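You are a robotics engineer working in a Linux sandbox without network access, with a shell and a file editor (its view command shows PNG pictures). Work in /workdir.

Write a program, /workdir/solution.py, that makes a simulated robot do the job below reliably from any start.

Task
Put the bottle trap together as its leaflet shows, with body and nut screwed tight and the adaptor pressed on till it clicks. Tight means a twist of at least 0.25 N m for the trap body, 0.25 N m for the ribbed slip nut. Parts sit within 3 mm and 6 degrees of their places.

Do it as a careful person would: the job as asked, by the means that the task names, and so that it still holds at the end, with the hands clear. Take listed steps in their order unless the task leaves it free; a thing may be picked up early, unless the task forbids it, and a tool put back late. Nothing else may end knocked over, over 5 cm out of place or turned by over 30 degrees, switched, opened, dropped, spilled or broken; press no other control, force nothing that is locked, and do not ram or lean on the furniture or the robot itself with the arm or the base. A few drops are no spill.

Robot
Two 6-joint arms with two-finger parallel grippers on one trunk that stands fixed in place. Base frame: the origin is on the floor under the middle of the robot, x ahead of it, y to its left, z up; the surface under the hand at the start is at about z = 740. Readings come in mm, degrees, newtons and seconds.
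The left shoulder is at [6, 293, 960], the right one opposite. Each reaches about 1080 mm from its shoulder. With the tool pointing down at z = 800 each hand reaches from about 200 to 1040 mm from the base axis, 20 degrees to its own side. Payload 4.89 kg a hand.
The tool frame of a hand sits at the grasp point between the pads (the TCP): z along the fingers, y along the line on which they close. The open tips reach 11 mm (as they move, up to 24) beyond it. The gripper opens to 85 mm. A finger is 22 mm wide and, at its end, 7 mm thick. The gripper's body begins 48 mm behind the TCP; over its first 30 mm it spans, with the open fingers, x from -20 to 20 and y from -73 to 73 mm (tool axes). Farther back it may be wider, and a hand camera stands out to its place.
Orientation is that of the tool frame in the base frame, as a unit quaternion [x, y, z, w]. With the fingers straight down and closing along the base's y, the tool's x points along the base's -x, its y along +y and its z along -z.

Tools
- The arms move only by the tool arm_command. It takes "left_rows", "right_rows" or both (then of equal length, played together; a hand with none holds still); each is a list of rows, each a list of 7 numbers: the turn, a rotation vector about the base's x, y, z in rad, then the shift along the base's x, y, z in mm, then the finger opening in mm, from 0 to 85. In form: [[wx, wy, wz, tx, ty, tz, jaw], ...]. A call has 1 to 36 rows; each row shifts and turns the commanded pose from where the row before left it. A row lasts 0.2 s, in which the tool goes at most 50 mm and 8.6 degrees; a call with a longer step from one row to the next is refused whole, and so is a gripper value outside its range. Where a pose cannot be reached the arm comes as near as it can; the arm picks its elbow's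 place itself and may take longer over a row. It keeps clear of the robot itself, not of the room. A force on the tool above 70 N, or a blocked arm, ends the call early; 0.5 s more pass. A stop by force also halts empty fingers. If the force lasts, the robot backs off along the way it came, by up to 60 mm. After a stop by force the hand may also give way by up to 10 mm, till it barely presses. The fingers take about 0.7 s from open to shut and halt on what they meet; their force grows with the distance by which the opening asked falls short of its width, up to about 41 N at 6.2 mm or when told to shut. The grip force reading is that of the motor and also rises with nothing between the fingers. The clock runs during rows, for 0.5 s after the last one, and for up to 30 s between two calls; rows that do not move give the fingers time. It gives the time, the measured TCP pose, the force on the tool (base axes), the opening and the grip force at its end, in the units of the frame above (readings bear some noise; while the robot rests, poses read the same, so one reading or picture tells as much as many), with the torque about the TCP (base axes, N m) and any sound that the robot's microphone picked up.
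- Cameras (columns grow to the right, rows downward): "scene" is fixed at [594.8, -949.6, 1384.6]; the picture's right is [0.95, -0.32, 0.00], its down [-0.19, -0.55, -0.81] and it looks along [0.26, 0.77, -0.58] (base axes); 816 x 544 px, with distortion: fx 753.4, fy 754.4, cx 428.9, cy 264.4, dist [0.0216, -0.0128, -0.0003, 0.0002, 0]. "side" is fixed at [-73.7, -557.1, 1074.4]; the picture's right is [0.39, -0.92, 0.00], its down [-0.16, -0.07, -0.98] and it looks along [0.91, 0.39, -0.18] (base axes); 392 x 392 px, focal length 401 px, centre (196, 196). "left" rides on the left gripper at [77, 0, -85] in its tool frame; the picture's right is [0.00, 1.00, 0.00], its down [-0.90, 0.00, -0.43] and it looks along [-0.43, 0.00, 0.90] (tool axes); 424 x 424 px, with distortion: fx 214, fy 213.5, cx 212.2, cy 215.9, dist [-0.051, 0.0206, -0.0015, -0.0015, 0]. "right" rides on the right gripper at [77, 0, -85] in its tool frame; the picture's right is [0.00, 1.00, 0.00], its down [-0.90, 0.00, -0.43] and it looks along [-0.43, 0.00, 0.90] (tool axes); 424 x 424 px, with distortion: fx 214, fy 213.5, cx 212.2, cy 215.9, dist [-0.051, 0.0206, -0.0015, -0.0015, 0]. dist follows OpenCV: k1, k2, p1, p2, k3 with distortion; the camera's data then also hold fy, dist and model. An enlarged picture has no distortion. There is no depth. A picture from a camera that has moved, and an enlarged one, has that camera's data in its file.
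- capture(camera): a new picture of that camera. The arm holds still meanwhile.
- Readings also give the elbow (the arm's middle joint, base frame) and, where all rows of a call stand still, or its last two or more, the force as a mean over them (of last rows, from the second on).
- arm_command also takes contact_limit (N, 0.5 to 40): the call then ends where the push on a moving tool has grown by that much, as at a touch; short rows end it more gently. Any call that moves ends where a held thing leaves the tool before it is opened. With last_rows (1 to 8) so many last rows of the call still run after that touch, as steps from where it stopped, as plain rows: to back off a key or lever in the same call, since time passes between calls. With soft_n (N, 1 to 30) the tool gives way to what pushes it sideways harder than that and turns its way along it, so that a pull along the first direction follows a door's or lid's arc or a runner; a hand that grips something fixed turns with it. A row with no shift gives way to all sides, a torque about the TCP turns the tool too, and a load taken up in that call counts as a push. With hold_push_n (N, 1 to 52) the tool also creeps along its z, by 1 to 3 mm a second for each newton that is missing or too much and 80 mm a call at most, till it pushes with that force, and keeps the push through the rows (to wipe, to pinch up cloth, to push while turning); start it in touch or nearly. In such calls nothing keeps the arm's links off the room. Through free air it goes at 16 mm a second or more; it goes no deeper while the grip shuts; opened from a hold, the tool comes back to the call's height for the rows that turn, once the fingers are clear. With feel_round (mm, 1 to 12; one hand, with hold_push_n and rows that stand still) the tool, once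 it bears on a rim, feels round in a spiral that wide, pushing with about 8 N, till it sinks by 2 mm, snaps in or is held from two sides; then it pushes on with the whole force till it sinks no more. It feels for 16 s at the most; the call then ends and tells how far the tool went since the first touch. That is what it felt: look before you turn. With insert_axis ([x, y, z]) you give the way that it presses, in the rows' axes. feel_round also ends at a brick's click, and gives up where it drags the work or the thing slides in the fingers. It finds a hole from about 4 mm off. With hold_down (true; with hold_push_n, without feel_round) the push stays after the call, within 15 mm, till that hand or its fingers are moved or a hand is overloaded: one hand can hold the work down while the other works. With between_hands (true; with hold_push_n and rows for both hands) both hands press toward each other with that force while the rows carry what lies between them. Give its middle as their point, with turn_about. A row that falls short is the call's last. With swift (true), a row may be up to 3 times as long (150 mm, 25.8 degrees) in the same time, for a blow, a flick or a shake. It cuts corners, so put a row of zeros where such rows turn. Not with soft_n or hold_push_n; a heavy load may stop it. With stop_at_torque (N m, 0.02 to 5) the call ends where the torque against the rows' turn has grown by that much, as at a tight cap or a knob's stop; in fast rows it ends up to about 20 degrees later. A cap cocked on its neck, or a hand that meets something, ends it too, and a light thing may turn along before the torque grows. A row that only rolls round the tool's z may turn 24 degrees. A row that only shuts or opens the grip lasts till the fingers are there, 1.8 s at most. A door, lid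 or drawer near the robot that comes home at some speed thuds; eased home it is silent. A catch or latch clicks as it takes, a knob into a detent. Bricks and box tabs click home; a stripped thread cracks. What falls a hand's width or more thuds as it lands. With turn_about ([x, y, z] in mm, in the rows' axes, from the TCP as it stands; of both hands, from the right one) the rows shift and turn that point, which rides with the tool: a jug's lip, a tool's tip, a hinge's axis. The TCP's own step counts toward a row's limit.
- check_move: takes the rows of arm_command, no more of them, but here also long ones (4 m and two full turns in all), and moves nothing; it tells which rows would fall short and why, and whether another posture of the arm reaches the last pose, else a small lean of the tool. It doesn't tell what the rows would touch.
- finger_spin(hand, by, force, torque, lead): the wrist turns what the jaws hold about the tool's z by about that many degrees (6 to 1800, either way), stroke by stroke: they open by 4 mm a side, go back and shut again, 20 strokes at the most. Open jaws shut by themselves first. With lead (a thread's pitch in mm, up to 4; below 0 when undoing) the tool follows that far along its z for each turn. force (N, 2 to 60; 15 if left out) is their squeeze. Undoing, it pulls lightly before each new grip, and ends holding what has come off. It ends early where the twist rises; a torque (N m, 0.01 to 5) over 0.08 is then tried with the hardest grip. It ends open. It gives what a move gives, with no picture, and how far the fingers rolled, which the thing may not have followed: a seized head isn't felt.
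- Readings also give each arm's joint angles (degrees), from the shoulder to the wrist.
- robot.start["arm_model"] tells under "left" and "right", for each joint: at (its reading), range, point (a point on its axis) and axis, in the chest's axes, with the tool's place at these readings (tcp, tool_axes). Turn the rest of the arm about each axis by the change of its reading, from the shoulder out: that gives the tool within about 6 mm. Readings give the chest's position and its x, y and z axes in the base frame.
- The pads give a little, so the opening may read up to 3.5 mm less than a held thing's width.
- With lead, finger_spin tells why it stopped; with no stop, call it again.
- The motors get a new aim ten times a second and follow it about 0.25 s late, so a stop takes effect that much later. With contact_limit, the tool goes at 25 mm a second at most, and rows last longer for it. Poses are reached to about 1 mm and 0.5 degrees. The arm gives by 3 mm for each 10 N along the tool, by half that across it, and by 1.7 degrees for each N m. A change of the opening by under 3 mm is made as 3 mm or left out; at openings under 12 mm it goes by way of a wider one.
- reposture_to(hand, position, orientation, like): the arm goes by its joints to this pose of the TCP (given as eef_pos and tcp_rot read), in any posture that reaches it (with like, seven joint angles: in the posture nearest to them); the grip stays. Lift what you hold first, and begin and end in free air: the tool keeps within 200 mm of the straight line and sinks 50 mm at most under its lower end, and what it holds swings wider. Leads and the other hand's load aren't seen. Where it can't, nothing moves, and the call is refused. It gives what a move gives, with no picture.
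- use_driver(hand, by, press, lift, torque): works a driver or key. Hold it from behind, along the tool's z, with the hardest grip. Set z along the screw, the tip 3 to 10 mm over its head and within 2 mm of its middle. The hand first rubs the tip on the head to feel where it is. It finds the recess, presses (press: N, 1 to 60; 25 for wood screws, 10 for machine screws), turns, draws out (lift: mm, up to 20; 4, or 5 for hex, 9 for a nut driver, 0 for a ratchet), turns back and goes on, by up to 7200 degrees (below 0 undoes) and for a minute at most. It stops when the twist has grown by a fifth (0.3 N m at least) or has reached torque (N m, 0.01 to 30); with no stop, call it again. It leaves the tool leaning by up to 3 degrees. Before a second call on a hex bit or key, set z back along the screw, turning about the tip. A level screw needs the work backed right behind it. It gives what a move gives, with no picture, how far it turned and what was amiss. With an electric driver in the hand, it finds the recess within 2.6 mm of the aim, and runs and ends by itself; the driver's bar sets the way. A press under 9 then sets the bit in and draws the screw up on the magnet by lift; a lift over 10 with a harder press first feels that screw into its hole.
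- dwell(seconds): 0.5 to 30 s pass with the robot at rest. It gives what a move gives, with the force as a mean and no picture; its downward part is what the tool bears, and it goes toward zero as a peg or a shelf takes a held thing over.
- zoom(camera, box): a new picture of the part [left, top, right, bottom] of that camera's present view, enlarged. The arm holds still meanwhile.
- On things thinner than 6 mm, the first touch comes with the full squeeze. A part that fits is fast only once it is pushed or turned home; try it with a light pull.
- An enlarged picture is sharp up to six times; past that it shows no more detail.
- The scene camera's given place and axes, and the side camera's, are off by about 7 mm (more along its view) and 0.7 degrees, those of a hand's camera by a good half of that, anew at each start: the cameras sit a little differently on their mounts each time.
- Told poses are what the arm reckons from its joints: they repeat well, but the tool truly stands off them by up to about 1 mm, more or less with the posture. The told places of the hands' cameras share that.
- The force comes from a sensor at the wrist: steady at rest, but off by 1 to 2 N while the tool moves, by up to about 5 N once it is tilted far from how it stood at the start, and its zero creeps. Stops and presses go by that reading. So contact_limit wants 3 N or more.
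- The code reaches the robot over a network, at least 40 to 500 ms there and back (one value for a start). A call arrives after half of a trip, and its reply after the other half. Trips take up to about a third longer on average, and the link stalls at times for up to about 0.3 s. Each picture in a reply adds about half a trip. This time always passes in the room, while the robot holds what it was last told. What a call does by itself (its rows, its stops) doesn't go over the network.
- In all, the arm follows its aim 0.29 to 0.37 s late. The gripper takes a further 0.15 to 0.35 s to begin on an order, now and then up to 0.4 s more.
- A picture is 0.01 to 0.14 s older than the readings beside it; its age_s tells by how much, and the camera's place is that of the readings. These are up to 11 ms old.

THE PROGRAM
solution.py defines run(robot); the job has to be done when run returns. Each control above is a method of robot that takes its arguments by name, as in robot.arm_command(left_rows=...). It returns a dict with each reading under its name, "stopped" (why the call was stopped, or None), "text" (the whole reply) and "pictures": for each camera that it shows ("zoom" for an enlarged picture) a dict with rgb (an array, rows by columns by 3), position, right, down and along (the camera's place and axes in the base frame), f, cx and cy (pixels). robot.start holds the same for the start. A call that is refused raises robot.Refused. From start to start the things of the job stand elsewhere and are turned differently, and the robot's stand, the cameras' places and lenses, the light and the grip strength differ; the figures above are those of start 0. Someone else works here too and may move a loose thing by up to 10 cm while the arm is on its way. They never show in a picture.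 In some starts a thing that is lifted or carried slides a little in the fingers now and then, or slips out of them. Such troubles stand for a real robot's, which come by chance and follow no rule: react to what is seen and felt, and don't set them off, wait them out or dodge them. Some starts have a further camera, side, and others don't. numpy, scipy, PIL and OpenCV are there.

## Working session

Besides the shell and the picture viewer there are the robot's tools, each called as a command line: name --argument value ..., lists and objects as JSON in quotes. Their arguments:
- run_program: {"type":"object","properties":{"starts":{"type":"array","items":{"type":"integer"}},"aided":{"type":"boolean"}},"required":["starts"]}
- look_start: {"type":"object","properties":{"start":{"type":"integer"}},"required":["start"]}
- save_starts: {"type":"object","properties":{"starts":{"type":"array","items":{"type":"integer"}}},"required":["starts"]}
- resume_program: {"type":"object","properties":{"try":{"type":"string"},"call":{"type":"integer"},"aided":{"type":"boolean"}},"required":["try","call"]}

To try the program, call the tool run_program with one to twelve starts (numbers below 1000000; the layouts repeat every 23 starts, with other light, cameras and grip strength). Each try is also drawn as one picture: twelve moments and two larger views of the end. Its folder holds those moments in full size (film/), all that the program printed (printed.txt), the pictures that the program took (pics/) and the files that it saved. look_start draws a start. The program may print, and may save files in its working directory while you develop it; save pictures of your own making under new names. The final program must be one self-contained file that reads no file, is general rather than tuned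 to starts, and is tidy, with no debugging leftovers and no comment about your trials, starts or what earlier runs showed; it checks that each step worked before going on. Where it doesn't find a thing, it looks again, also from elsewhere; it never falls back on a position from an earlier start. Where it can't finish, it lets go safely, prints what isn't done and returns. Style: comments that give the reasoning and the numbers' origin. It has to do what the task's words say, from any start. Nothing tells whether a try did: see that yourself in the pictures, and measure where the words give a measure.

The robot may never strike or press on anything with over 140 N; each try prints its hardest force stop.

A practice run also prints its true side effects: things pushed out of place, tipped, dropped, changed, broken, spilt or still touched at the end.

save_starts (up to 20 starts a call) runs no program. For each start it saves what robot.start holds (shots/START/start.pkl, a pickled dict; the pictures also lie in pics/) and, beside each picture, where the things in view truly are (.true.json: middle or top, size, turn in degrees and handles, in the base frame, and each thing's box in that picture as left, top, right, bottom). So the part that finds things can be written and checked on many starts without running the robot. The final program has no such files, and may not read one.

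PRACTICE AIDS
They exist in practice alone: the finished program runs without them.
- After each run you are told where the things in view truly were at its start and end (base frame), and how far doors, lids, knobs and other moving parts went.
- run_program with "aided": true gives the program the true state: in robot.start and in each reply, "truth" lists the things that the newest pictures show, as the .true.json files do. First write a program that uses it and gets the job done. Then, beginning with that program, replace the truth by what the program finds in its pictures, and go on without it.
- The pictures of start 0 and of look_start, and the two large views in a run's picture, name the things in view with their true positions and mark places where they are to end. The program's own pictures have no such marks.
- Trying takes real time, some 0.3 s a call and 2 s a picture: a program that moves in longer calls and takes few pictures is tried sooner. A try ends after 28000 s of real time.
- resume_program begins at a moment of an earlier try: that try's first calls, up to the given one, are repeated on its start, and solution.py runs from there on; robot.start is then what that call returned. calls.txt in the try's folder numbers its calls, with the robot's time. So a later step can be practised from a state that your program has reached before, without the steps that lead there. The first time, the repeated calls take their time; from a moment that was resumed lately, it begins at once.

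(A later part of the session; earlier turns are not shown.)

```bash
cd /workdir/dev; cat src/60_job.py
```

```text
# ---------------------------------------------------------------------------
# Handling
# ---------------------------------------------------------------------------

class Handler:
    """Finds things on the bench, picks them up and sets them down."""

    def __init__(self, robot):
        self.robot = robot
        self.scene = Picture(robot.start["pictures"]["scene"])
        self.bench = Bench(find_mat([Picture(robot.start["pictures"][name]) for name in ("scene", "left", "right")])[1])
        self.things = self.bench.things
        self.arm, self.helper = sorted((Arm(robot, side) for side in ("left", "right")),
                                       key=lambda arm: length(arm.base - self.bench.mat.p))
        self.expected = list(PARTS)  # what should be somewhere on the table
        self.reserved = []  # places to be kept free, each with its radius
        self.held = self.grip = self.in_hand = None

    # Getting about

    @property
    def load(self):
        return self.in_hand.out(self.held.skin) if self.held else None

    @property
    def trap(self):
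        return self.expected[0]

    @property
    def loose(self):
        return [solid for solid in self.things if solid is not self.trap or not self.bench.hands]

    @property
    def headroom(self):
        return max(SKYLINE, TABLE + self.trap.height + 14)

    @property
    def ceiling(self):
        """A height clear of everything, the helper's camera too."""
        return max(self.headroom, TABLE + 175)

    def home(self, roll, height):
        """A pose over the mat, drawn a little away from the leaflet and the wall."""
        return self.arm.posed([*self.bench.mat.out([-50, -30, 0])[:2], height], roll)

    def spare(self, stations, gap, target=None, passing=False):
        return self.bench.spare(self.arm, stations, gap, target, self.load, passing)

    def level(self, pose):
        """The height of the lowest point of the fingertips and the load."""
        tips = grid([-11, 11], [0], [tip_depth(self.arm.gap if self.held else 0)])
        return pose.out(np.vstack([tips, self.load]) if self.held else tips)[:, 2].min()

    def levelled(self, pose, height, way=UP):
        return pose + way * (height - self.level(pose)) / max(way[2], 0.3)

    def climb(self, pose, height, gap):
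        """Stations from a pose toward a height: straight up, back along the fingers, or drawing in as well."""
        stations = [pose]
        inward, homeward = (unit((p - pose.p) * [1, 1, 0]) for p in (self.home(0, 0).p, self.arm.base))
        for stage in (SKYLINE, height):
            start = stations[-1]
            if self.level(start) < stage - SLACK:
                ends = [self.levelled(start, stage, way)
                        for way in (UP, -pose.z, UP + 0.5 * inward, UP + 1.2 * inward, UP + homeward)]
                stations += cheapest([(-min(0, self.spare([start, end], gap)), [end]) for end in ends] + [(SLACK, [])])
        return stations

    def high_way(self, goal, gap):
        """Stations up, across above the skyline, and down; over the trap or by the table's middle if need be."""
        arm = self.arm
        for height in (np.clip(max(self.level(arm.pose), self.level(goal)), SKYLINE, self.ceiling), self.ceiling):
            up, down = self.climb(arm.pose, height, arm.gap), self.climb(goal, height, gap)[::-1]
            middles = [self.levelled(self.home(arm.roll(end), TABLE), height) for end in (up[-1], down[0])]
            for via in ([], middles[:1], middles[1:], middles):
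                if self.spare([up[-1], *via, down[0]], min(gap, arm.gap), passing=True) >= -SLACK:
                    return up[1:], [*via, down[0]], down[1:]
        raise Setback("the arm has no clear way")

    def travel(self, goal, opening=None):
        """Take the empty hand to a pose and an opening."""
        arm = self.arm
        opening = opening or arm.opening
        up, across, down = self.high_way(goal, opening)
        arm.move(*up)
        arm.fingers(min(opening, arm.opening))
        arm.move(*across)
        arm.fingers(opening)
        arm.move(*down)

    def carry(self, goal):
        """Take the load to a pose as one does with a slippery thing: slowly, and no higher than need be."""
        arm = self.arm
        stations, height = [arm.pose], self.level(arm.pose)
        for pose in arm.between(arm.pose, self.levelled(goal, height), 14.0, 7.0):
            while (height < self.ceiling
                   and self.spare([self.levelled(pose, height)] * 2, arm.gap, passing=True) < -SLACK):
                height += 12
                stations.append(stations[-1] + 12 * UP)
            stations.append(self.levelled(pose, height))
        LOG("   carry", height - TABLE, self.spare([*stations, goal], arm.gap))
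        if self.spare([*stations, goal], arm.gap) < -SLACK:
            stations = sum(self.high_way(goal, arm.gap), [])
        arm.move(*stations, goal, step=16.0)

    def withdraw(self):
        """Back the hand out along its fingers till it is above what it has let go, or its load is off the trap."""
        arm = self.arm
        over_trap = self.trap in self.things and length((arm.pose.p - self.things[self.trap].p)[:2]) < 50
        height = self.headroom if over_trap else TABLE if self.held else SKYLINE
        for way in (-arm.pose.z, UP, unit(UP + 0.3 * unit((arm.base - arm.pose.p) * [1, 1, 0]))):
            rise = height - self.level(arm.pose)
            goal = arm.pose + way * rise / max(way[2], 0.5)
            if rise > 1 and arm.limbs(goal) is not None:
                with suppress(OutOfReach):
                    return arm.move(goal, step=10.0 if self.held else 25.0)

    # Finding things

    def overviews(self, height, rolls):
        for roll in rolls:
            self.travel(self.home(roll, height), 85.0)
            yield self.arm.picture()

    def settle_in(self):
        """Park the helper, find the parts and calibrate the hand's camera on them."""
        arm, helper, bench = self.arm, self.helper, self.bench
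        high = TABLE + 360  # above the leaflet
        helper.move(helper.pose + UP * (high - helper.pose.p[2]), helper.posed([330, 0.36 * helper.base[1], high], 0))
        arm.move(self.home(0, TABLE + 215))  # This leads away from the wall, however close to it the arm stands.
        pictures = list(self.overviews(TABLE + 215, (0, -110, 110)))
        bench.mat = find_mat(pictures)[1]
        afloat = STANDING + [0, 0, 9, 0, 0, 0]  # The camera's height is not yet known either.
        self.things.clear()
        groups = bench.survey(pictures, self.expected, afloat, toppled=False)
        LOG("survey", [(g[0].solid.name, len(g), round(float(max(s.merit for s in g)), 2)) for g in groups])
        # Close views of one part from three sides fix the camera across its view, and
        # the parallax between those from aside and from right above fixes it along the view.
        for solid in sorted(self.things, key=lambda solid: length(self.things[solid].p - self.home(0, TABLE).p)):
            close = []
            for roll, back in ((120, 0), (120, CAMERA_OUT), (0, CAMERA_OUT), (0, -25), (-120, 0), (-120, CAMERA_OUT)):
                pose = arm.posed([*self.things[solid].p[:2], SKYLINE + tip_depth(0)], roll)
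                pose += -back * pose.x
                if bench.clearance(arm, pose, arm.gap) < 0:
                    continue
                self.travel(pose)
                seen = bench.track(arm.picture(surround(solid, self.things[solid], 10)), solid, 20.0, afloat)
                if not seen or seen.merit < 0.2:
                    break
                close.append(seen)
            if len(close) >= 4:
                for group, place in zip(groups, arm.calibrate(groups + [close])):
                    self.things[group[0].solid] = Frame([*place, TABLE], self.things[group[0].solid].R)
                return
        raise Setback("no part shows well enough to calibrate the hand's camera")

    def lost(self):
        return [solid for solid in self.expected if solid not in self.things and solid is not self.held]

    def further_views(self):
        """From high over the mat, then from the scene camera, whose place the mat corrects, then all round."""
        yield from self.overviews(TABLE + 270, [np.clip(self.arm.roll(self.arm.pose), -120, 120)])
        self.scene.camera += self.bench.mat.p - find_mat([self.scene])[1].p
        box = self.scene.box(self.bench.places(50.0) + 30 * UP)
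        yield Picture(self.robot.zoom(camera="scene", box=box)["pictures"]["zoom"], self.scene.camera)
        yield from self.overviews(TABLE + 240, (-150, -50, 50, 150))

    def find_lost(self):
        """Look from more and more places for whatever is not where it was."""
        pictures = []
        for picture in self.further_views() if self.lost() else ():
            pictures.append(picture)
            LOG("   seeking", [solid.name for solid in self.lost()])
            self.bench.survey(pictures[-2:], self.lost())
            if not self.lost():
                break

    def glance(self, target):
        """Make sure that the target and the other things in the hand camera's view are where they were."""
        picture = self.arm.picture()
        confirmed = self.bench.review(picture, self.loose, self.arm.picture)
        if target not in confirmed:
            self.things.pop(target, None)
        self.bench.survey([picture], self.lost())
        if target not in confirmed or self.lost():
            raise Setback("something has been moved")

    def where(self, solid):
        if solid not in self.things:
            self.find_lost()
        if solid not in self.things:
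            raise Setback(f"the {solid.name} is nowhere to be seen")
        return self.things[solid]

    # Picking up

    def inspect(self, solid):
        """Make sure in an enlarged picture which end of a part is which, as it may have fallen."""
        frame = self.things[solid]
        picture = self.arm.picture(surround(solid, frame, 10))
        found = [(0.0, frame)]
        for guess, odds in ((frame, 1.15), (frame @ Frame(solid.height * UP, about("x", 180)), 1.0)):
            self.things[solid] = guess
            seen = self.bench.track(picture, solid, 4.0)
            found += [(-odds * seen.evidence, seen.frame)] if seen else []
            LOG("   inspect", solid.name, guess.tilt, seen and (seen.evidence, seen.support, seen.frame.p - guess.p), V=(picture, seen))
        self.things[solid] = cheapest(found)
        if self.things[solid].z @ frame.z < 0:
            raise Setback(f"the {solid.name} is the other way round")

    def pick(self, solid, grip, pose):
        """Lift a thing, after a look from close by whether all is still where it was."""
        arm, planned = self.arm, self.things[solid]
        self.travel(self.bench.approach(solid, pose), grip.loose)
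        self.glance(solid)
        if solid not in RINGS:
            self.inspect(solid)
        seen, at = self.things[solid], planned.at(grip.low)
        turn = about("z", heading(seen.z) - heading(planned.z) if planned.lies else 0)
        pose = Frame([*seen.at(grip.low)[:2], at[2]], turn) @ (pose + -at)
        if self.spare([arm.pose, pose], grip.loose, solid) < -SLACK:
            raise Setback(f"the way to the {solid.name} is not clear")
        if arm.feel(pose) and length(arm.pose.p - pose.p) > 2:
            del self.things[solid]
            raise Setback(f"the fingers met something on their way to the {solid.name}")
        arm.settle(pose)
        arm.fingers(grip.tight)
        LOG("picked", solid.name, pose.into(arm.pose.p), "lean", angle(pose.z, -UP), "roll", arm.roll(pose), S=arm)
        self.held, self.grip, self.in_hand = solid, grip, arm.pose.inverse() @ self.things.pop(solid)
        if abs(arm.gap - grip.width) > PAD_GIVE or arm.gap < SHUT:
            self.lose()
        # High enough for the fingertips to pass over the part, should it slip out.
        arm.move(arm.pose + (grip.high - grip.low + 6) * UP, step=5.0)

    def check_hold(self):
        if self.arm.gap < max(SHUT, self.grip.width - 5):
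            self.lose()

    def lose(self):
        """Open the fingers, which may still pinch an edge of what has slipped."""
        solid = self.held
        self.let_go()
        raise Setback(f"the {solid.name} is not in the fingers")

    def measure_held(self):
        """See how the load sits in the fingers, in which it may have slid or swivelled; tells if it showed."""
        self.check_hold()
        tool, solid, grip = self.arm.pose, self.held, self.grip
        if grip.offset:  # A pinched ring is out of shape, so its size doesn't tell its distance.
            return False
        frame, pivot = tool @ self.in_hand, (grip.low + grip.high) / 2
        picture = self.arm.picture(surround(solid, frame, 8))
        swivels = [rotation(np.radians(a) * tool.y) @ frame.R for a in span(24, 4.0)]
        places = frame.at(pivot) + grid(span(8, 1.5), span(2, 1.5), np.arange(-4.5, 13, 1.5)) @ tool.R.T
        found = search(picture, solid, places, np.array([3, 3, 3, 5, 5, 5]), turns=[
            Frame(-pivot * R[:, 2], R) for R in swivels], count=3, step=1.5, pivot=pivot)
        unmoved = Sighting(picture, solid, frame, np.array([1, 1, 1, 2, 2, 5]), pivot=pivot)
        seen = max(found + [unmoved], key=lambda sighting: sighting.support + 0.04 * (sighting is unmoved))
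        LOG("   held", solid.name, seen.support, unmoved.support, "moved", (seen.frame.p - frame.p) @ tool.R, "axis", np.degrees(seen.frame.z @ tool.R)[:2], V=(picture, seen))
        if seen.support > 0.35:
            self.in_hand = tool.inverse() @ seen.frame
        elif grip.inside:  # Only the picture tells of a ring, which is too soft to halt the fingers.
            self.lose()
        return seen.support > 0.35

    # Setting down

    def holding_at(self, point, spin=0.0, height=0.0):
        """The tool's pose with the load upright and the point of its axis at that height in a place."""
        tool = self.arm.pose
        R = about("z", spin) @ swing(tool.R @ self.in_hand.z, UP) @ tool.R
        return Frame(point - R @ self.in_hand.at(height), R)

    def resting_on(self, spot, tilt, spin=0.0):
        """The tool's pose with the load on a spot of the table, its axis tilted so far from upright."""
        R = self.holding_at(spot, spin).R
        R = rotation(np.radians(tilt) * unit(np.cross(R[:, 2], -UP))) @ R
        return self.levelled(Frame(spot - R @ self.in_hand.at(self.held.height / 2), R), TABLE)

    def let_go(self):
        self.arm.fingers(self.grip.loose)
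        self.held = None

    def workable(self, p):
        """Whether the hand can turn right round over a place, from a ring's height to the finished trap's."""
        local = self.bench.mat.into(p)[:2]
        return ((local > TABLE_FROM + 28).all() and self.bench.room(p + 200 * UP) > 118 and self.bench.room(p) > 50
                and all(Bench(self.bench.mat).clearance(self.arm, self.arm.posed(p + height * UP, 0), 60) >= 0
                        for height in (25, 120, 260)))

    def free_spots(self, shunned=()):
        """Workable places for the load, the best first: roomy, and then close to where it is."""
        spots = np.array([p for p in self.bench.places(20.0) if self.workable(p)])
        taken = [(frame.at(solid.height / 2), solid.reach) for solid, frame in self.things.items()]
        taken += [*self.reserved, *shunned]
        room = np.min([length((spots - p)[:, :2]) - reach for p, reach in taken], axis=0) - self.held.reach
        order = np.argsort(length(spots - self.arm.pose.p) / 10 - room.clip(None, 45))
        return spots[order[room[order] > 8]]

    def landing(self, spots, tilt):
        """The first spot on which the load can be left so that a next grip stands it upright, and the tool's pose."""
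        arm, bench, solid = self.arm, self.bench, self.held
        for spot in spots:
            poses = [self.resting_on(spot, tilt, spin) for spin in range(0, 360, 20)]
            poses.sort(key=lambda pose: arm.turn_to(pose) + 2 * angle(pose.z, arm.pose.z))
            for pose in poses:
                after = Bench(bench.mat, {**self.things, solid: pose @ self.in_hand}, bench.hands)
                if (self.spare([pose + 100 * UP, pose, pose + -100 * pose.z], self.grip.loose) >= 3
                        and (not tilt or after.best_pose(arm, solid, CARRYING[solid]))):
                    return spot, pose
        raise Setback(f"there is no place to set the {solid.name} down")

    def set_down(self, spots):
        """Stand the load upright, or lay it on its side if it is held so that the hand would meet the table."""
        arm, solid = self.arm, self.held
        self.measure_held()
        tilt = 0.0 if angle(self.in_hand.z, -UP) < MOST_LEAN else Frame(R=solid.lying()).tilt
        spot, pose = self.landing(spots, tilt)
        self.carry(pose + 12 * UP)
        self.measure_held()
        pose = self.resting_on(spot, tilt)
        arm.move(pose + 6 * UP)
        arm.feel(pose + -3 * UP, step=2.0)
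        place = (arm.pose @ self.in_hand).p
        self.things[solid] = solid.resting(pose.R @ self.in_hand.R) + [*place[:2], TABLE]
        LOG("set down", solid.name, place, tilt, S=arm)
        self.let_go()
        self.withdraw()
        LOG("   left", T=(self.robot, solid.name))

    def empty_hand(self):
        """Set down what is held, unless it turns out to be lost, and go clear."""
        try:
            if self.held:
                self.arm.rest()
                self.check_hold()
                self.withdraw()
                self.set_down(self.free_spots())
        except Setback:
            if self.held:
                raise
        self.withdraw()

    def rehome(self, solid, spots=None):
        """Move a thing to a free spot; if it cannot be got at, move a neighbour that is in the way instead."""
        place = self.where(solid).p
        neighbours = sorted(self.loose, key=lambda thing: length(self.things[thing].p - place))
        cleared = Bench(self.bench.mat, self.things, self.bench.hands)
        for thing in neighbours[:4]:
            if thing is not solid:
                del cleared.things[thing]
                if not cleared.handle(self.arm, solid):
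                    continue
            handle = self.bench.handle(self.arm, thing)
            if handle:
                self.pick(thing, *handle)
                return self.set_down(spots or self.free_spots() if thing is solid else self.free_spots([(place, 90)]))
        del self.things[solid]  # The next attempt looks afresh.
        raise Setback(f"the {solid.name} is out of the hand's reach")
```

```bash
cd /workdir/dev; cat src/70_assembly.py
```

```text
# ---------------------------------------------------------------------------
# The job
# ---------------------------------------------------------------------------

MATES = {SIEVE: BOWL, SEAL: BOWL, BODY: BOWL, TUBE: BODY, WASHER: TUBE, NUT: TUBE, ADAPTOR: TUBE}
# How far above its seat a part comes to rest when it is merely set on: on the start of
# its thread, or on the bead that it has to click over.
PROUD = {BODY: 6.0, NUT: 6.0, ADAPTOR: 5.0}
PITCH = 2.5  # of both threads
TIGHT = 0.4  # the 0.25 asked for, 0.05 that a thread takes to run, and a margin for the sensor
CLICK = 28.0  # more than the 24 N that the firmest push fit takes
HOME = 1.5  # how far a part may stand above its seat: half of what the task allows
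ATTEMPTS = 9
DOCK_ROOM = 66.0  # the radius that the outlet sweeps, with a margin
MOORED = np.array([3, 3, 0.2, 0.5, 0.5, 3])  # play of the trap in the helper's hand, which gives a little


class Dock:
    """A place for the bowl by the table's near edge, with the way in which the helper holds it there.

    Its own friction on the mat would not take the twist. The hand lies nearly level, to be under the
    outlet's sweep, with its tips 7 mm past the axis between the table and the flange; what sticks
    out below it is beyond the table's edge.
    """

    # The wrist flipped or not, the hand's yaw and pitch, and the bowl's x on the mat. Where the
    # robot stands close to the table, only a flipped wrist fits between them, coming from aside.
    STANCES = [(False, 0, 10, -155), (True, 25, 18, -146), (True, 40, 18, -163), (True, 50, 18, -179)]

    def __init__(self, mat, place, flipped, yaw, pitch):
        self.place, self.flipped = place, flipped
        R = mat.R @ about("z", yaw) @ about("y", 90 + pitch) @ about("z", 180 * flipped)
        self.pose = Frame(place + 14 * (UP - R[:, 2]), R)
        self.before = self.pose + (5 * UP - 70 * self.pose.z)
        self.above = self.before + 150 * UP
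        self.hand = (Hand(GRIPS[BOWL].width), self.pose)
        self.footprint = [(place, DOCK_ROOM), (self.pose.at(-45), 80.0), (self.pose.at(-100), 80.0)]

    def room_from(self, points):
        return min(length((points - middle)[:, :2]).min() - radius for middle, radius in self.footprint)


class Assembler(Handler):
    """Builds the trap up from the bowl, in the leaflet's order."""

    def __init__(self, robot):
        super().__init__(robot)
        self.built = [BOWL]
        self.way_back = []  # the helper's, while it is at the table
        self.snags = []  # places of the bowl at which the helper has met something

    # Holding the bowl

    def helper_reaches(self, dock):
        """Whether the helper gets to a dock clear of the room, the robot's beam and the other arm."""
        arm, helper = self.arm, self.helper.turned_over() if dock.flipped else self.helper
        way = [helper.pose, dock.above, dock.before, dock.pose + 8 * UP]
        if helper.flipped != dock.flipped or Bench(self.bench.mat).spare(helper, way, 70.0) < 0:
            return False
        limbs = np.vstack([helper.limbs(pose) for pose in way[1:]])
        corners = self.bench.mat.out(grid([-1, 1], [-1, 1], [1]) * [*MAT_HALF, 100])
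        others = np.vstack([points for p in corners if (points := arm.limbs(arm.posed(p, 0))) is not None])
        return (length(limbs[:, None] - others).min() > 2 * LIMB_RADIUS + 10
                and length((limbs[6:, ::2] - BEAM_EDGE).clip(0)).min() > LIMB_RADIUS - 8)

    def docks(self):
        """The docks that both hands reach, in the first stance that has several."""
        mat, bowl = self.bench.mat, self.where(BOWL).p
        docks = []
        for *stance, x in Dock.STANCES:
            places = mat.out(grid([x], span(135, 9.0), [0]))
            places = [bowl, *places] if length(places - bowl).min() < 7 else places
            docks += [dock for place in places if self.workable(place)
                      if self.helper_reaches(dock := Dock(mat, place, *stance))]
            if len(docks) >= 8:
                break
        if not docks:
            raise Setback("there is no place that both hands reach")
        return docks

    def choose_dock(self):
        """The dock that needs the least clearing, and the things that are in its way."""
        options = []
        for dock in self.docks():
            room = {solid: dock.room_from(frame.out(solid.skin)) for solid, frame in self.bench.others(BOWL)}
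            crowd, far = [solid for solid in room if room[solid] < 0], length(dock.place - self.things[BOWL].p)
            # Each thing that has to be moved costs more than all the room or distance that a dock saves.
            cost = 100 * len(crowd) - min([15, *room.values()]) + 40 * (far > 1) + far / 30
            options.append((cost + 300 * sum(length(dock.place - snag) < 30 for snag in self.snags), (dock, crowd)))
        dock, crowd = cheapest(options)
        return dock, crowd or self.boxed_in(dock)

    def boxed_in(self, dock):
        """The parts that the hand could not get at, past the trap and the helper, when their turn comes."""
        parts = []
        for count, part in enumerate(PARTS[1:], 1):
            later = {solid: self.where(solid) for solid in PARTS[count:]}
            bench = Bench(self.bench.mat, {joined(PARTS[:count]).core: Frame(dock.place), **later}, [dock.hand])
            if not bench.best_pose(self.arm, part, CARRYING[part]):
                parts.append(part)
        return parts

    def moor(self):
        """Stand the bowl by the table's edge and have the helper hold it there."""
        for _ in range(8):
            self.find_lost()
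            dock, crowd = self.choose_dock()
            LOG("dock", dock.place, heading(dock.pose.z @ self.bench.mat.R), [solid.name for solid in crowd])
            self.reserved = [(middle, radius + 10) for middle, radius in dock.footprint]
            if crowd:
                self.rehome(crowd[0])
            elif length(dock.place - self.things[BOWL].p) > 1:
                self.rehome(BOWL, [dock.place])
            else:
                return self.hold_bowl(dock)
        raise Setback("the bowl does not get to the table's edge")

    def hold_bowl(self, dock):
        """Bring the helper's fingers round the bowl, and see that they have it."""
        arm, helper = self.arm, self.helper
        # The working hand watches from beyond the bowl, its camera turned away from the wall.
        mat = self.bench.mat
        lookouts = [arm.posed(dock.place + 70 * mat.x + 190 * UP, roll) for roll in span(150, 30)]
        self.travel(cheapest([(pose.x @ mat.y, pose) for pose in lookouts]))
        if dock.flipped and not helper.flipped:
            helper.flip_wrist()
        helper.opening, self.way_back = 70.0, [dock.before, dock.above, helper.pose]
        try:
            helper.move(dock.above, dock.before)
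            self.glance(BOWL)
            if any(dock.room_from(frame.out(solid.skin)) < -4 for solid, frame in self.bench.others(BOWL)):
                raise Setback("something is in the helper's way")
            pose = dock.pose + (self.things[BOWL].p - dock.place) * [1, 1, 0]
            if helper.feel(pose + UP, limit=8.0):
                self.snags.append(dock.place)
                raise Setback("the helper met something on its way to the bowl")
            helper.settle(pose)
            LOG("helper", pose.into(helper.pose.p), helper.readings["joint angles"], S=helper)
            helper.fingers(0.0)
            LOG("helper", S=helper, T=(self.robot, "bowl"))
            self.glance(BOWL)
            if abs(helper.gap - GRIPS[BOWL].width) > 3 or length((self.things[BOWL].p - pose.at(14))[:2]) > 4:
                raise Setback("the helper did not get hold of the bowl")
        except Setback:
            self.dismiss_helper()
            raise
        self.bench.hands = [(Hand(helper.gap, helper.limbs(dock.pose)), helper.pose)]

    def dismiss_helper(self):
        way, self.way_back, self.bench.hands = self.way_back, [], []
        if way:
            self.helper.fingers(70.0)
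            self.helper.move(way[0], step=12.0)
            self.helper.move(*way[1:])

    def fetch(self, part):
        """Get the part into the fingers, held straight."""
        for _ in range(5):
            self.find_lost()
            if part is BODY and length(self.where(TUBE).p - self.where(self.trap).p) < DOCK_ROOM + TUBE.radius - 2:
                self.rehome(TUBE)  # It is tall enough for the outlet to sweep it over.
                continue
            self.where(part)
            pose = self.bench.best_pose(self.arm, part, GRIPS[part], [0])
            if pose:
                return self.pick(part, GRIPS[part], pose)
            self.rehome(part)
        raise Setback(f"the {part.name} cannot be gripped straight")

    # Looking at the trap

    def look_at_trap(self):
        """An enlarged picture of the trap, from which its place and its lean are brought up to date."""
        frame = self.things[self.trap]
        picture = self.arm.picture(surround(self.trap, frame, 10))
        seen = Sighting(picture, self.trap, frame, MOORED, self.bench.others(self.trap), within=5.0)
        LOG("   trap", seen and (seen.merit, seen.support, seen.shown, seen.frame.p - self.things[self.trap].p, seen.frame.tilt), V=(picture, seen))
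        if seen.support < 0.2:
            raise Setback("the trap does not show in its place")
        self.things[self.trap] = self.trap.resting(seen.frame.R) + [*seen.frame.p[:2], TABLE]
        return picture

    def find_outlet(self):
        """See from right above which way the outlet points, for the hand to keep clear of it."""
        arm, frame = self.arm, self.things[self.trap]
        poses = [arm.posed([*frame.p[:2], self.headroom + 45], roll) for roll in span(150, 30)]
        poses = [pose + -CAMERA_OUT * pose.x for pose in poses]
        self.travel(min(poses, key=lambda pose: (self.bench.clearance(arm, pose, arm.gap) < 5, arm.turn_to(pose))))
        seen = self.bench.track(arm.picture(surround(self.trap.core, frame, 36)), self.trap, 4.0)
        LOG("   outlet", seen and (seen.support, heading(seen.frame.x)), T=(self.robot, "body"))
        if not seen or seen.support < 0.2:
            raise Setback("the trap does not show in its place")
        self.things[self.trap] = seen.frame

    def on_trap(self, picture, part, play=0.7):
        """The sighting of one part on the trap. Only the tube sits loosely enough to lean."""
        trap, lean = self.things[self.trap], 2.0 if part in (TUBE, ADAPTOR) else 0.5
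        others = [(other, trap + SEATS[other] * trap.z) for other in self.built if other is not part] + self.bench.hands
        return Sighting(picture, part, trap + SEATS[part] * trap.z, np.array([0.7, 0.7, play, lean, lean, 1]), others)

    def sight(self, part):
        """Carry the part to beside the trap, with the camera right over it, and find the rim there."""
        arm, mate, trap, options = self.arm, MATES[part], self.things[self.trap], []
        for spin in range(0, 360, 15):
            over = self.holding_at([*trap.p[:2], self.headroom + 1], spin)
            beside = over + unit(over.x * [1, 1, 0]) * -80
            down = self.holding_at(trap.at(SEATS[mate] + mate.height if self.grip.inside else SEATS[part]), spin)
            spare = min(self.spare([beside + UP, beside, over, down + 45 * UP], arm.gap, self.trap),
                        self.bench.spare(arm, [over, down + 3 * UP], self.grip.loose, self.trap))
            if spare >= 0 and abs(arm.roll(over)) < ROLL_LIMIT - 10:
                # The load had better hang over the table than beyond its edge.
                outward = 25 * (over.x @ self.bench.mat.x)
                options.append((arm.turn_to(over) / 20 - min(spare, 15) + outward, beside))
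        if not options:
            raise Setback(f"the {part.name} cannot be put on as it is held")
        self.carry(cheapest(options))
        rim = self.on_trap(self.look_at_trap(), mate)
        LOG("   rim", mate.name, rim.support, rim.frame.at(mate.height) - self.things[self.trap].p, rim.frame.tilt)
        return rim.frame.at(mate.height)

    # Putting on

    def line_up(self, point, height=0.0):
        """Bring the load's axis, at that height, to a point; gives the pose that would do so exactly."""
        arm = self.arm
        if not self.measure_held() or angle(self.in_hand.z, -UP) > 10:
            raise Setback(f"the {self.held.name} sits askew in the fingers")
        arm.move(self.holding_at(point, height=height), step=20.0)
        return arm.pose + (point - (arm.pose @ self.in_hand).at(height))

    def lower(self, rest):
        """Let the load down by touch; tells whether its foot came to that height.

        The hand gives way after each touch, which centres a part that only rubs.
        """
        arm = self.arm
        arm.tare()
        for _ in range(4):
            proud = (arm.pose @ self.in_hand).p[2] - rest
            touched = arm.feel(arm.pose + -min(proud + 3, 24) * self.things[self.trap].z, step=2.5, limit=6.0)
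            LOG("put", self.held.name, "proud", (arm.pose @ self.in_hand).p[2] - rest, (arm.pose @ self.in_hand).p - self.things[self.trap].p, S=arm)
            if (arm.pose @ self.in_hand).p[2] - rest < (2.5 if touched else 0.5):
                arm.ease()
                return True
        return False

    def put_on(self, part):
        """Set the held part on the trap. One that is to be screwed or pressed stays in the fingers."""
        arm, grip = self.arm, self.grip
        rim = self.sight(part)
        self.line_up(np.array([*rim[:2], self.headroom]))
        mouth = 20.0 if part is NUT else 0.0  # The nut is wide inside; only the hole in its top fits the tube.
        for _ in range(3):
            arm.settle(self.line_up(rim + 4 * UP, mouth))
            above = arm.pose + 8 * UP
            if self.lower(rim[2] - grip.low if grip.inside else TABLE + SEATS[part] + PROUD.get(part, 0.0)):
                if part not in PROUD:
                    self.let_go()
                self.held = None
                return self.count_in(self.built + [part])
            arm.move(above, step=10.0)
        raise Setback(f"the {part.name} catches on its way down")

    def count_in(self, parts):
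        """Take these parts for the trap, and the rest for loose."""
        frame = self.things.pop(self.trap)
        self.built, self.expected = parts, [joined(parts), *PARTS[len(parts):]]
        self.things[self.trap] = frame

    def miss(self, part):
        """Count the last part as loose again, so that it is looked for on the table."""
        self.count_in(self.built[:-1])
        raise Setback(f"the {part.name} is not on the trap")

    # Making fast

    def over_trap(self, height, opening, roll=None):
        """Bring the fingertips down the trap's axis to a height; tells by how much they fall short."""
        arm, trap = self.arm, self.things[self.trap]
        roll = arm.roll(arm.pose) if roll is None else roll
        goal = arm.posed(trap.at(height + tip_depth(opening)), np.clip(roll, -150, 150))
        self.travel(goal + trap.z * (self.trap.height + 14 - height), opening)
        arm.tare()
        arm.feel(goal, limit=6.0)
        arm.ease()
        return arm.pose.p[2] - goal.p[2]

    def gauge(self, part):
        """How far a part stands above its seat, from the height at which the fingertips meet its top."""
        self.withdraw()
        proud = self.over_trap(SEATS[part] + part.height - 6, GRIPS[part].width - 12) - 6
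        LOG("   gauge", part.name, proud, S=self.arm, T=(self.robot, part.name))
        self.withdraw()
        if proud < -3.5:  # The fingers went past where its top would be.
            self.miss(part)
        return proud

    def take_hold(self, part):
        """Grip a part that is on the trap, unless it is still held and has not slid."""
        arm, grip = self.arm, GRIPS[part]
        slid = arm.tips - TABLE - SEATS[part] - PROUD[part] - grip.low
        if arm.opening != grip.tight or arm.gap < grip.width - 5 or abs(slid) > 2.5:
            arm.fingers(grip.loose)
            self.over_trap(SEATS[part] + self.gauge(part) + grip.low, grip.loose)
            arm.fingers(grip.tight)
        if abs(arm.gap - grip.width) > PAD_GIVE:
            arm.fingers(grip.loose)
            self.miss(part)

    def screw(self, part):
        """Screw a part down its two turns, with most of a third to spare; tells whether it took the full twist."""
        arm = self.arm
        self.take_hold(part)
        reply = arm.note(self.robot.finger_spin(hand=arm.side, by=1000, force=25, torque=TIGHT, lead=PITCH))
        LOG("spin", reply["stopped"], reply.get("fingers rolled"), reply.get("heard"), arm.pose.p[2], T=(self.robot, part.name, "bowl"))
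        arm.opening = GRIPS[part].loose
        return "torque asked for" in (reply["stopped"] or "")

    def click(self, part):
        """Press the adaptor down; tells whether it was heard to click or bore more than a click takes."""
        arm = self.arm
        self.take_hold(part)
        for _ in range(6):
            arm.shift(-7 * UP, step=2.0)
            LOG("  push", S=arm)
            home = "heard" in arm.reply or arm.push > CLICK
            if home:
                break
        arm.ease()
        arm.fingers(GRIPS[part].loose)
        return home

    def hanging(self, ring):
        """The middle of the rim that a ring has to pass, and the ring's likeliest placement if it hangs there."""
        self.withdraw()
        self.arm.fingers(70.0)
        mate, trap = MATES[ring], self.things[self.trap]
        neck = trap + SEATS[mate] * trap.z
        rim, ticks = neck.at(mate.height), span(ring.radius / 2, 2.0)
        picture = self.arm.picture(surround(ring, Frame(rim - 6 * UP), 16))
        places, found = rim + grid(ticks, ticks, range(-12, 1, 2)), []
        for tilt in range(4, 45, 8):  # One by one, since at a place one tilt can pass for another.
            turns = [Frame(R=about("z", yaw) @ about("y", tilt)) for yaw in range(0, 360, 15)]
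            found += search(picture, ring, places, np.array([3, 3, 3, 6, 6, 1]), [(mate, neck)], turns, count=4)
        LOG("   hanging", (f := max(found, key=lambda s: s.merit)) and (f.support, f.colour, f.frame.p - rim, f.frame.tilt), V=(picture, f))
        return rim, cheapest([(0.0, Frame(rim))] + [(-seen.merit, seen.frame) for seen in found])

    def touch_down(self, point, gap, closing):
        """Bring the fingertips down to a point, closing along a direction; tells whether they met something."""
        poses = [self.arm.posed(point + tip_depth(gap) * UP, roll) for roll in span(90, 10)]
        pose = max(poses, key=lambda pose: abs(pose.y @ closing))
        self.travel(self.levelled(pose, self.headroom), gap)
        self.arm.tare()
        return self.arm.feel(pose, step=2.0, limit=6.0)

    def unhook(self, ring):
        """Feel for a ring on the rim, and free it; tells whether it was there.

        10 N on its high side rock it level, and twisting it toward that side works it over.
        """
        arm = self.arm
        rim, seen = self.hanging(ring)
        # A tilt brings the ring's top face in toward its middle, so the fingers cover 8 mm within its radius.
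        self.touch_down(np.array([*seen.at(ring.height)[:2], rim[2]]), 2 * (ring.radius - 8), seen.z)
        met = arm.tips > rim[2] + 2
        LOG("   firm", arm.tips - rim[2], S=arm, T=(self.robot, ring.name, MATES[ring].name))
        for twist in (22, -44, 44, -44):
            if arm.tips > rim[2] + 2:
                arm.shift(UP * (arm.push - 10) / STIFFNESS, step=2.0)
                arm.move(arm.posed(arm.pose.p - unit(seen.z * [1, 1, 0]), arm.roll(arm.pose) + twist))
                LOG("   coax twisted", arm.tips - rim[2], S=arm, T=(self.robot, ring.name, MATES[ring].name))
        arm.ease()
        return met

    def draw_in(self, ring):
        """Reach into a ring that hangs off to one side of a rim, and draw it to the middle."""
        arm, grip = self.arm, GRIPS[ring]
        rim, seen = self.hanging(ring)
        start = np.array([*seen.at(ring.height + 3)[:2], rim[2] + 2])
        # With the fingers to either side of their way, the sieve's handle passes between them.
        if not self.touch_down(start, grip.loose, np.cross(UP, start - rim)):
            arm.fingers(grip.tight)
            arm.shift((rim - start) * [1, 1, 0], step=3.0)
            arm.fingers(grip.loose)
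        LOG("   coax drawn", self.level(arm.pose) - rim[2], S=arm, T=(self.robot, ring.name, MATES[ring].name))
        arm.ease()

    def tamp(self, ring):
        """Press a ring down to its seat at four places."""
        for roll in (45, -45):
            self.withdraw()
            self.over_trap(SEATS[ring] + ring.height + 1, 2 * ring.radius - 4, roll)
            LOG("   coax tamp", S=self.arm, T=(self.robot, ring.name))
            self.arm.fingers(2 * ring.radius + 8)

    def shows_seated(self, part, support=0.5):
        """Whether the part shows at its seat. The trap's own edges can pass for up to 0.45 of the part's."""
        self.withdraw()
        self.arm.fingers(70.0)
        seen = self.on_trap(self.look_at_trap(), part, play=2.0)
        proud = seen.frame.p[2] - TABLE - SEATS[part]
        LOG("   seat", part.name, seen.support, seen.colour, seen.shown, proud, T=(self.robot, part.name))
        # The tube's grey tells nothing, since it is much like the trap's shade.
        return abs(proud) < 2.5 and seen.support > support and (part is TUBE or seen.colour > 0.26)

    def seat(self, ring):
        """See a ring to its seat: off the rim, should it have caught there, and then down the neck."""
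        for count in range(5):
            if self.shows_seated(ring):
                return
            print(f"The {ring.name} does not show clearly at its seat.")
            if count:
                self.draw_in(ring)
            if not self.unhook(ring):
                break
        else:
            raise Setback(f"the {ring.name} hangs on the rim")
        for remedy in (self.tamp, self.miss):
            if self.shows_seated(ring, 0.35):  # Less will do now that the rim has been felt to be bare.
                return
            remedy(ring)

    def fasten(self, part):
        """Make a part fast that is on the trap, and check it. White on white, the screwed ones hardly show."""
        if part in RINGS:
            return self.seat(part)
        if part in PROUD:
            home = (self.click if part is ADAPTOR else self.screw)(part) and self.gauge(part) < HOME
        else:
            home = self.shows_seated(part) or self.gauge(part) < HOME
        if not home:
            raise Setback(f"the {part.name} is not home")
        if part is BODY:
            self.find_outlet()

    def add(self, part):
        """Fit the next part, from wherever an earlier attempt has left it."""
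        LOG("STATE", J=self)
        self.find_lost()
        if part in self.things:
            self.fetch(part)
            self.put_on(part)
        elif part not in self.built:  # It is nowhere on the table, so it may have fallen onto the trap.
            self.count_in(self.built + [part])
        LOG("STATE", J=self)
        self.fasten(part)

    def release(self):
        """Have the helper let go, and see that the trap stands by itself."""
        self.arm.fingers(70.0)
        self.dismiss_helper()
        self.look_at_trap()

    def persist(self, step):
        """Try a step till it works, starting afresh with an empty hand after each setback."""
        for left in range(ATTEMPTS, 0, -1):
            try:
                self.empty_hand()
                return step()
            except (Setback, self.robot.Refused) as trouble:
                LOG("SETBACK", trouble, S=self.arm, T=(self.robot, *[part.name for part in getattr(step, "args", [BOWL])]), J=self)
                if left == 1:
                    raise Setback(str(trouble)) from trouble
                print(f"Trying again: {trouble}.")

    def stand_back(self):
        """Get both hands clear, whatever else has gone wrong."""
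        for step in (self.empty_hand, lambda: self.travel(self.home(0, TABLE + 330)), self.dismiss_helper):
            for _ in range(2):
                with suppress(Setback, self.robot.Refused):
                    step()
                    break


def run(robot):
    job = Assembler(robot)
    to_do = [("find the parts", job.settle_in), ("hold the bowl", job.moor),
             *((f"fit the {part.name}", partial(job.add, part)) for part in PARTS[1:]),
             ("leave the trap standing", job.release)]
    try:
        while to_do:
            job.persist(to_do[0][1])
            del to_do[0]
    except Setback as trouble:
        print(f"Not done: {', '.join(words for words, _ in to_do)}. Reason: {trouble}.")
    finally:
        job.stand_back()
```

```bash
cd /workdir/dev; cat src/00_head.py src/20_shapes.py
```

```text
"""Put the bottle trap together as its leaflet shows.

The parts are solids of revolution, found by fitting their edges to the hand camera's
pictures. The arm that is nearer to the mat stands the bowl by the table's edge, where the
other arm, the helper, holds it against the twist. Sieve, seal, body, tube, washer, nut
and adaptor then go on in that order, each checked by sight or by touch. When a part has
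been moved, has slipped or has not gone home, it is looked for afresh and its step repeated.

Lengths are in mm, forces in N, twists in N m; angles are in degrees unless they are
rotation vectors.
"""

from contextlib import suppress
from copy import copy
from functools import partial

import cv2
import numpy as np
from scipy.optimize import least_squares
from scipy.spatial.transform import Rotation

TABLE = 740.0
UP = np.array([0.0, 0.0, 1.0])


class Setback(Exception):
    """A step went wrong in a way that a fresh look and another attempt may mend."""


class OutOfReach(Setback):
    """The arm fell short of a pose."""


# ---------------------------------------------------------------------------
# Geometry
# ---------------------------------------------------------------------------

def length(v):
    return np.linalg.norm(v, axis=-1)


def unit(v):
    return v / (length(v)[..., None] + 1e-12)


def heading(v):
    return np.degrees(np.arctan2(v[1], v[0]))


def angle(a, b):
    return np.degrees(np.arctan2(length(np.cross(a, b)), np.dot(a, b)))


def rotation(vector):
    return cv2.Rodrigues(np.array(vector, float))[0]


def about(axis, degrees):
    return rotation(np.radians(degrees) * np.eye(3)["xyz".index(axis)])


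def swing(a, b):
    """The least rotation that takes direction a to direction b."""
    axis = np.cross(a, b)
    if length(axis) < 1e-9:
        axis = np.cross(a, np.eye(3)[np.abs(a).argmin()])
    return rotation(np.radians(angle(a, b)) * unit(axis))


def grid(*ticks):
    return np.stack(np.meshgrid(*ticks, indexing="ij"), axis=-1).reshape(-1, len(ticks)).astype(float)


def span(half, step):
    return step * np.arange(-int(half / step), int(half / step) + 1)


def cheapest(options):
    """Of pairs of a cost and a choice, the choice that costs least."""
    return min(options, key=lambda option: option[0])[1]


class Frame:
    """A rigid placement, with origin p and the axes as the columns of R."""

    def __init__(self, p=(0, 0, 0), R=np.eye(3)):
        self.p, self.R = np.array(p, float), R
        self.x, self.y, self.z = R.T

    def out(self, points):
        return np.asarray(points) @ self.R.T + self.p

    def into(self, points):
        return (np.asarray(points) - self.p) @ self.R

    def inverse(self):
        return Frame(-self.p @ self.R, self.R.T)

    def __matmul__(self, other):
        return Frame(self.out(other.p), self.R @ other.R)

    def __add__(self, shift):
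        return Frame(self.p + shift, self.R)

    def at(self, height):
        return self.p + height * self.z

    @property
    def tilt(self):
        return angle(self.z, UP)

    @property
    def lies(self):
        return 45 < self.tilt < 135


# ---------------------------------------------------------------------------
# The parts as solids of revolution
# ---------------------------------------------------------------------------

class Shape:
    """A solid of revolution, given by its cross-section as (radius, height) corners.

    The corners run from the foot up the outside and down the inside.
    """

    def __init__(self, colour, *corners):
        self.colour = colour
        self.a = np.array(corners, float)
        self.b = np.roll(self.a, -1, axis=0)
        self.radius, self.height = self.a.max(axis=0)

    def outline(self, eye, spacing):
        """Points and tangents of all that can show as an edge: corner circles and flanks."""
        points, tangents = [], []
        far, facing = np.hypot(eye[0], eye[1]) + 1e-9, np.arctan2(eye[1], eye[0])
        for (r, z), (r2, z2) in zip(self.a, self.b):
            if r > 0:
                t = facing + np.linspace(0, 2 * np.pi, max(8, int(2 * np.pi * r / spacing)), endpoint=False)
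                points.append(np.stack([r * np.cos(t), r * np.sin(t), z + 0 * t], axis=1))
                tangents.append(np.stack([-np.sin(t), np.cos(t), 0 * t], axis=1))
            if abs(z2 - z) < 2 or r + r2 == 0:
                continue
            # A flank shows where the line of sight grazes it.
            graze = (r + (r2 - r) * (eye[2] - z) / (z2 - z)) / far
            if abs(graze) < 1:
                count = int(np.ceil(abs(z2 - z) / spacing))
                share = (np.arange(count)[:, None] + 0.5) / count
                for t in facing + np.arccos(graze) * np.array([-1, 1]):
                    run = np.array([(r2 - r) * np.cos(t), (r2 - r) * np.sin(t), z2 - z])
                    points.append([r * np.cos(t), r * np.sin(t), z] + share * run)
                    tangents.append(np.tile(unit(run), (count, 1)))
        return np.vstack(points), np.vstack(tangents)

    def skin(self, spacing, least=0.0):
        """Points spread over the surface; with least, only on faces that wide and off their edges."""
        points = []
        for a, b in zip(self.a, self.b):
            count = int(np.ceil(length(b - a) / spacing)) * (length(b - a) >= least)
            for r, z in a + (np.arange(count)[:, None] + 0.5 * (least > 0)) / max(count, 1) * (b - a):
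                t = np.linspace(0, 2 * np.pi, int(2 * np.pi * r / spacing) + 1, endpoint=False)
                points.append(np.stack([r * np.cos(t), r * np.sin(t), z + 0 * t], axis=1))
        return np.vstack(points)

    def hides(self, points, eye):
        """Which of the points have this solid between them and the eye."""
        d = unit(eye - points)
        d[np.abs(d[:, 2]) < 1e-6, 2] = 1e-6
        px, py, pz, dx, dy, dz = (v[:, None] for v in (*points.T, *d.T))
        rise = self.b[:, 1] - self.a[:, 1]
        rise = np.where(np.abs(rise) < 1e-3, 1e-3, rise)
        slope = (self.b[:, 0] - self.a[:, 0]) / rise
        # Each side of the section sweeps a cone, which a ray meets at the roots of a quadratic.
        r0, dr = self.a[:, 0] + slope * (pz - self.a[:, 1]), slope * dz
        a, b, c = dx * dx + dy * dy - dr * dr + 1e-12, px * dx + py * dy - r0 * dr, px * px + py * py - r0 * r0
        square = b * b - a * c
        root = np.sqrt(np.maximum(square, 0))
        hit = np.zeros(len(points), bool)
        for t in ((-b - root) / a, (-b + root) / a):
            share = (pz + t * dz - self.a[:, 1]) / rise
            hit |= ((square > 0) & (t > 0.2) & (share >= 0) & (share <= 1)).any(axis=1)
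        return hit


class Solid:
    """A part, or several parts joined: shapes, each with its placement."""

    def __init__(self, name, *pieces):
        self.name = name
        self.pieces = [piece if isinstance(piece, tuple) else (piece, Frame()) for piece in pieces]
        self.radius = self.pieces[0][0].radius
        skin = np.vstack([place.out(shape.skin(3.0)) for shape, place in self.pieces])
        self.height = skin[:, 2].max()
        self.reach = length(skin[:, :2]).max()
        upright = [(shape, place) for shape, place in self.pieces if place.tilt < 1]
        self.core = self if len(upright) == len(self.pieces) else Solid(name, *upright)
        self.skin = skin[np.unique(np.round(skin / 7.0), axis=0, return_index=True)[1]]

    def resting(self, R):
        """The placement in which the solid, turned by R, stands on the level plane through the origin."""
        radii, heights = self.pieces[0][0].a.T
        return Frame((radii * length(R[:2, 2]) - heights * R[2, 2]).max().clip(0) * UP, R)

    def lying(self):
        """The turn at which it lies on its side: the one that brings its middle lowest."""
        turns = [about("y", tilt) for tilt in range(72, 109)]
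        return min(turns, key=lambda R: self.resting(R).at(self.height / 2)[2])

    def hides(self, points, eye):
        return np.any([shape.hides(place.into(points), place.into(eye)) for shape, place in self.pieces], axis=0)

    def edges(self, frame, eye, spacing):
        """Points and tangents of the edges that show to an eye, with the solid placed at frame."""
        eye = frame.into(eye)
        lines = [(place, *shape.outline(place.into(eye), spacing)) for shape, place in self.pieces]
        points = np.vstack([place.out(p) for place, p, _ in lines])
        tangents = np.vstack([t @ place.R.T for place, _, t in lines])
        shown = ~self.hides(points, eye)
        return frame.out(points[shown]), tangents[shown] @ frame.R.T


# Cross-sections measured in enlarged pictures of the parts, to about 0.2 mm.
BOWL = Solid("bowl", Shape(
    "white", (0, 0), (26, 0.5), (26, 30.3), (30, 30.3), (30, 33.8), (26, 33.8), (26, 55.2),
    (25.2, 56), (23.7, 56), (22.9, 55.2), (22.9, 4), (0, 4)))
SIEVE = Solid("sieve", Shape(
    "green", (0, 0), (22.1, 0), (22.1, 17.4), (19.3, 17.4), (19.3, 3.4), (5, 3.4), (5, 57),
    (8.5, 57), (8.5, 69), (7.5, 70), (0, 70)))
SEAL = Solid("seal", Shape(
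    "black", (30, 0.5), (30, 6.2), (29.2, 7), (27.4, 7), (26.4, 6), (26.4, 0.8)))
BODY = Solid("body", Shape(
    "white", (26.5, 0), (30.3, 0), (30, 60), (27, 63), (20, 63), (20, 79.2), (19.2, 80),
    (17.7, 80), (16.5, 78.8), (16.5, 58), (13, 58), (13, 54.3), (26.5, 54.3)),
    (Shape("white", (13.2, 26), (16, 26), (16, 50.2), (18.9, 50.2), (18.9, 58.1), (13.2, 58.1)),
     Frame((0, 0, 37.8), about("y", 90))))
TUBE = Solid("tube", Shape(
    "grey", (13.4, 0), (16, 0), (16, 67.8), (16, 72.8), (16, 89), (15, 90), (13.4, 90)))
WASHER = Solid("washer", Shape(
    "blue", (19.8, 0.5), (19.8, 6.2), (19, 7), (17.4, 7), (16.35, 6), (16.35, 0.7)))
NUT = Solid("nut", Shape(
    "white", (20.5, 1), (24.8, 0.5), (24.8, 21.5), (23.3, 23), (16.5, 23), (16.5, 20), (20.5, 20)))
ADAPTOR = Solid("adaptor", Shape(
    "black", (16.8, 0.6), (20.25, 0.6), (20.25, 16), (24.7, 18.7), (24.7, 35.6), (24.3, 36),
    (20.8, 36), (20.8, 20.4), (13.6, 20.4), (13.6, 16.3), (16.3, 16.3)))
PARTS = [BOWL, SIEVE, SEAL, BODY, TUBE, WASHER, NUT, ADAPTOR]  # in the leaflet's order
RINGS = [SEAL, WASHER]

# The height of each part's foot above the bowl's in the finished trap: where its section bears on those below.
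SEATS = {BOWL: 0.0, SIEVE: 4.0, SEAL: 33.8, BODY: 41.0, TUBE: 99.0, WASHER: 121.0, NUT: 108.8, ADAPTOR: 172.7}


def joined(parts):
    """The trap as far as it is built from these parts."""
    return Solid("trap", *[(shape, place + SEATS[part] * UP) for part in parts for shape, place in part.pieces])


def surround(solid, frame, margin):
    """Points that enclose a placed solid with a margin."""
    return (frame.out(solid.skin[::4])[:, None] + margin * np.vstack([np.eye(3), -np.eye(3)])).reshape(-1, 3)


# ---------------------------------------------------------------------------
# Grips
# ---------------------------------------------------------------------------

class Grip:
    """How a part is held: between the heights low and high, with the fingers width apart, off its axis by offset."""

    def __init__(self, low, high, width, offset=0.0, inside=False):
        self.low, self.high, self.width, self.offset, self.inside = low, high, width, offset, inside
        self.loose = width + (-10.0 if inside else 12.5 if offset else 16.0)
        # 9 mm short of the width gives the full squeeze; shutting further would flick a slipping part away.
        self.tight = width + 3.0 if inside else max(0.0, width - 9.0)

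    def pose(self, spin, lean):
        """The tool in the part's frame. It leans about a point up the pads, which are 22 wide."""
        R, up = about("z", spin) @ about("y", 180 + lean), min(8.0, (self.high - self.low) / 2)
        cos, sin = np.cos(np.radians(lean)), np.sin(np.radians(lean))
        height = up * cos + (self.low + 11 * abs(sin) if cos > 0 else self.high - 11 * abs(sin))
        # A ring is so low that only the lower corners of leaning fingers get at it.
        corner = 11 * sin * unit(R[:, 0] * [1, 1, 0]) if self.offset else 0.0
        return Frame(height * UP + self.offset * R[:, 1] + corner - (tip_depth(self.width) - up) * R[:, 2], R)


# On the four outer corners of the fingers the soft rings stay round and centre
# themselves. They stand out 3 mm under the tips, so that they are over their
# neck before the tips meet its rim. The nut is held high, to keep the palm off the tube.
GRIPS = {BOWL: Grip(43, 56, 52), SIEVE: Grip(55, 70, 17), SEAL: Grip(2.7, 7, 34.5, inside=True),
         BODY: Grip(65, 80, 39), TUBE: Grip(68, 90, 32), WASHER: Grip(3, 7, 10.7, inside=True),
         NUT: Grip(13.5, 22, 49), ADAPTOR: Grip(19, 36, 49)}
# A pinch of its wall makes a ring oval, but will do to move it, also with the hand leaning.
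CARRYING = {**GRIPS, SEAL: Grip(1.5, 7, 4.5, offset=27), WASHER: Grip(1.5, 7, 4.5, offset=15.5), NUT: Grip(3, 22, 49)}
# For a part that has fallen so that its top cannot be got at.
BY_THE_FOOT = {BOWL: Grip(0, 26, 52), SIEVE: Grip(0, 19, 44), BODY: Grip(0, 16, 60.5), TUBE: Grip(0, 30, 32),
               NUT: Grip(0, 20, 49), ADAPTOR: Grip(0, 14, 40.5)}
```

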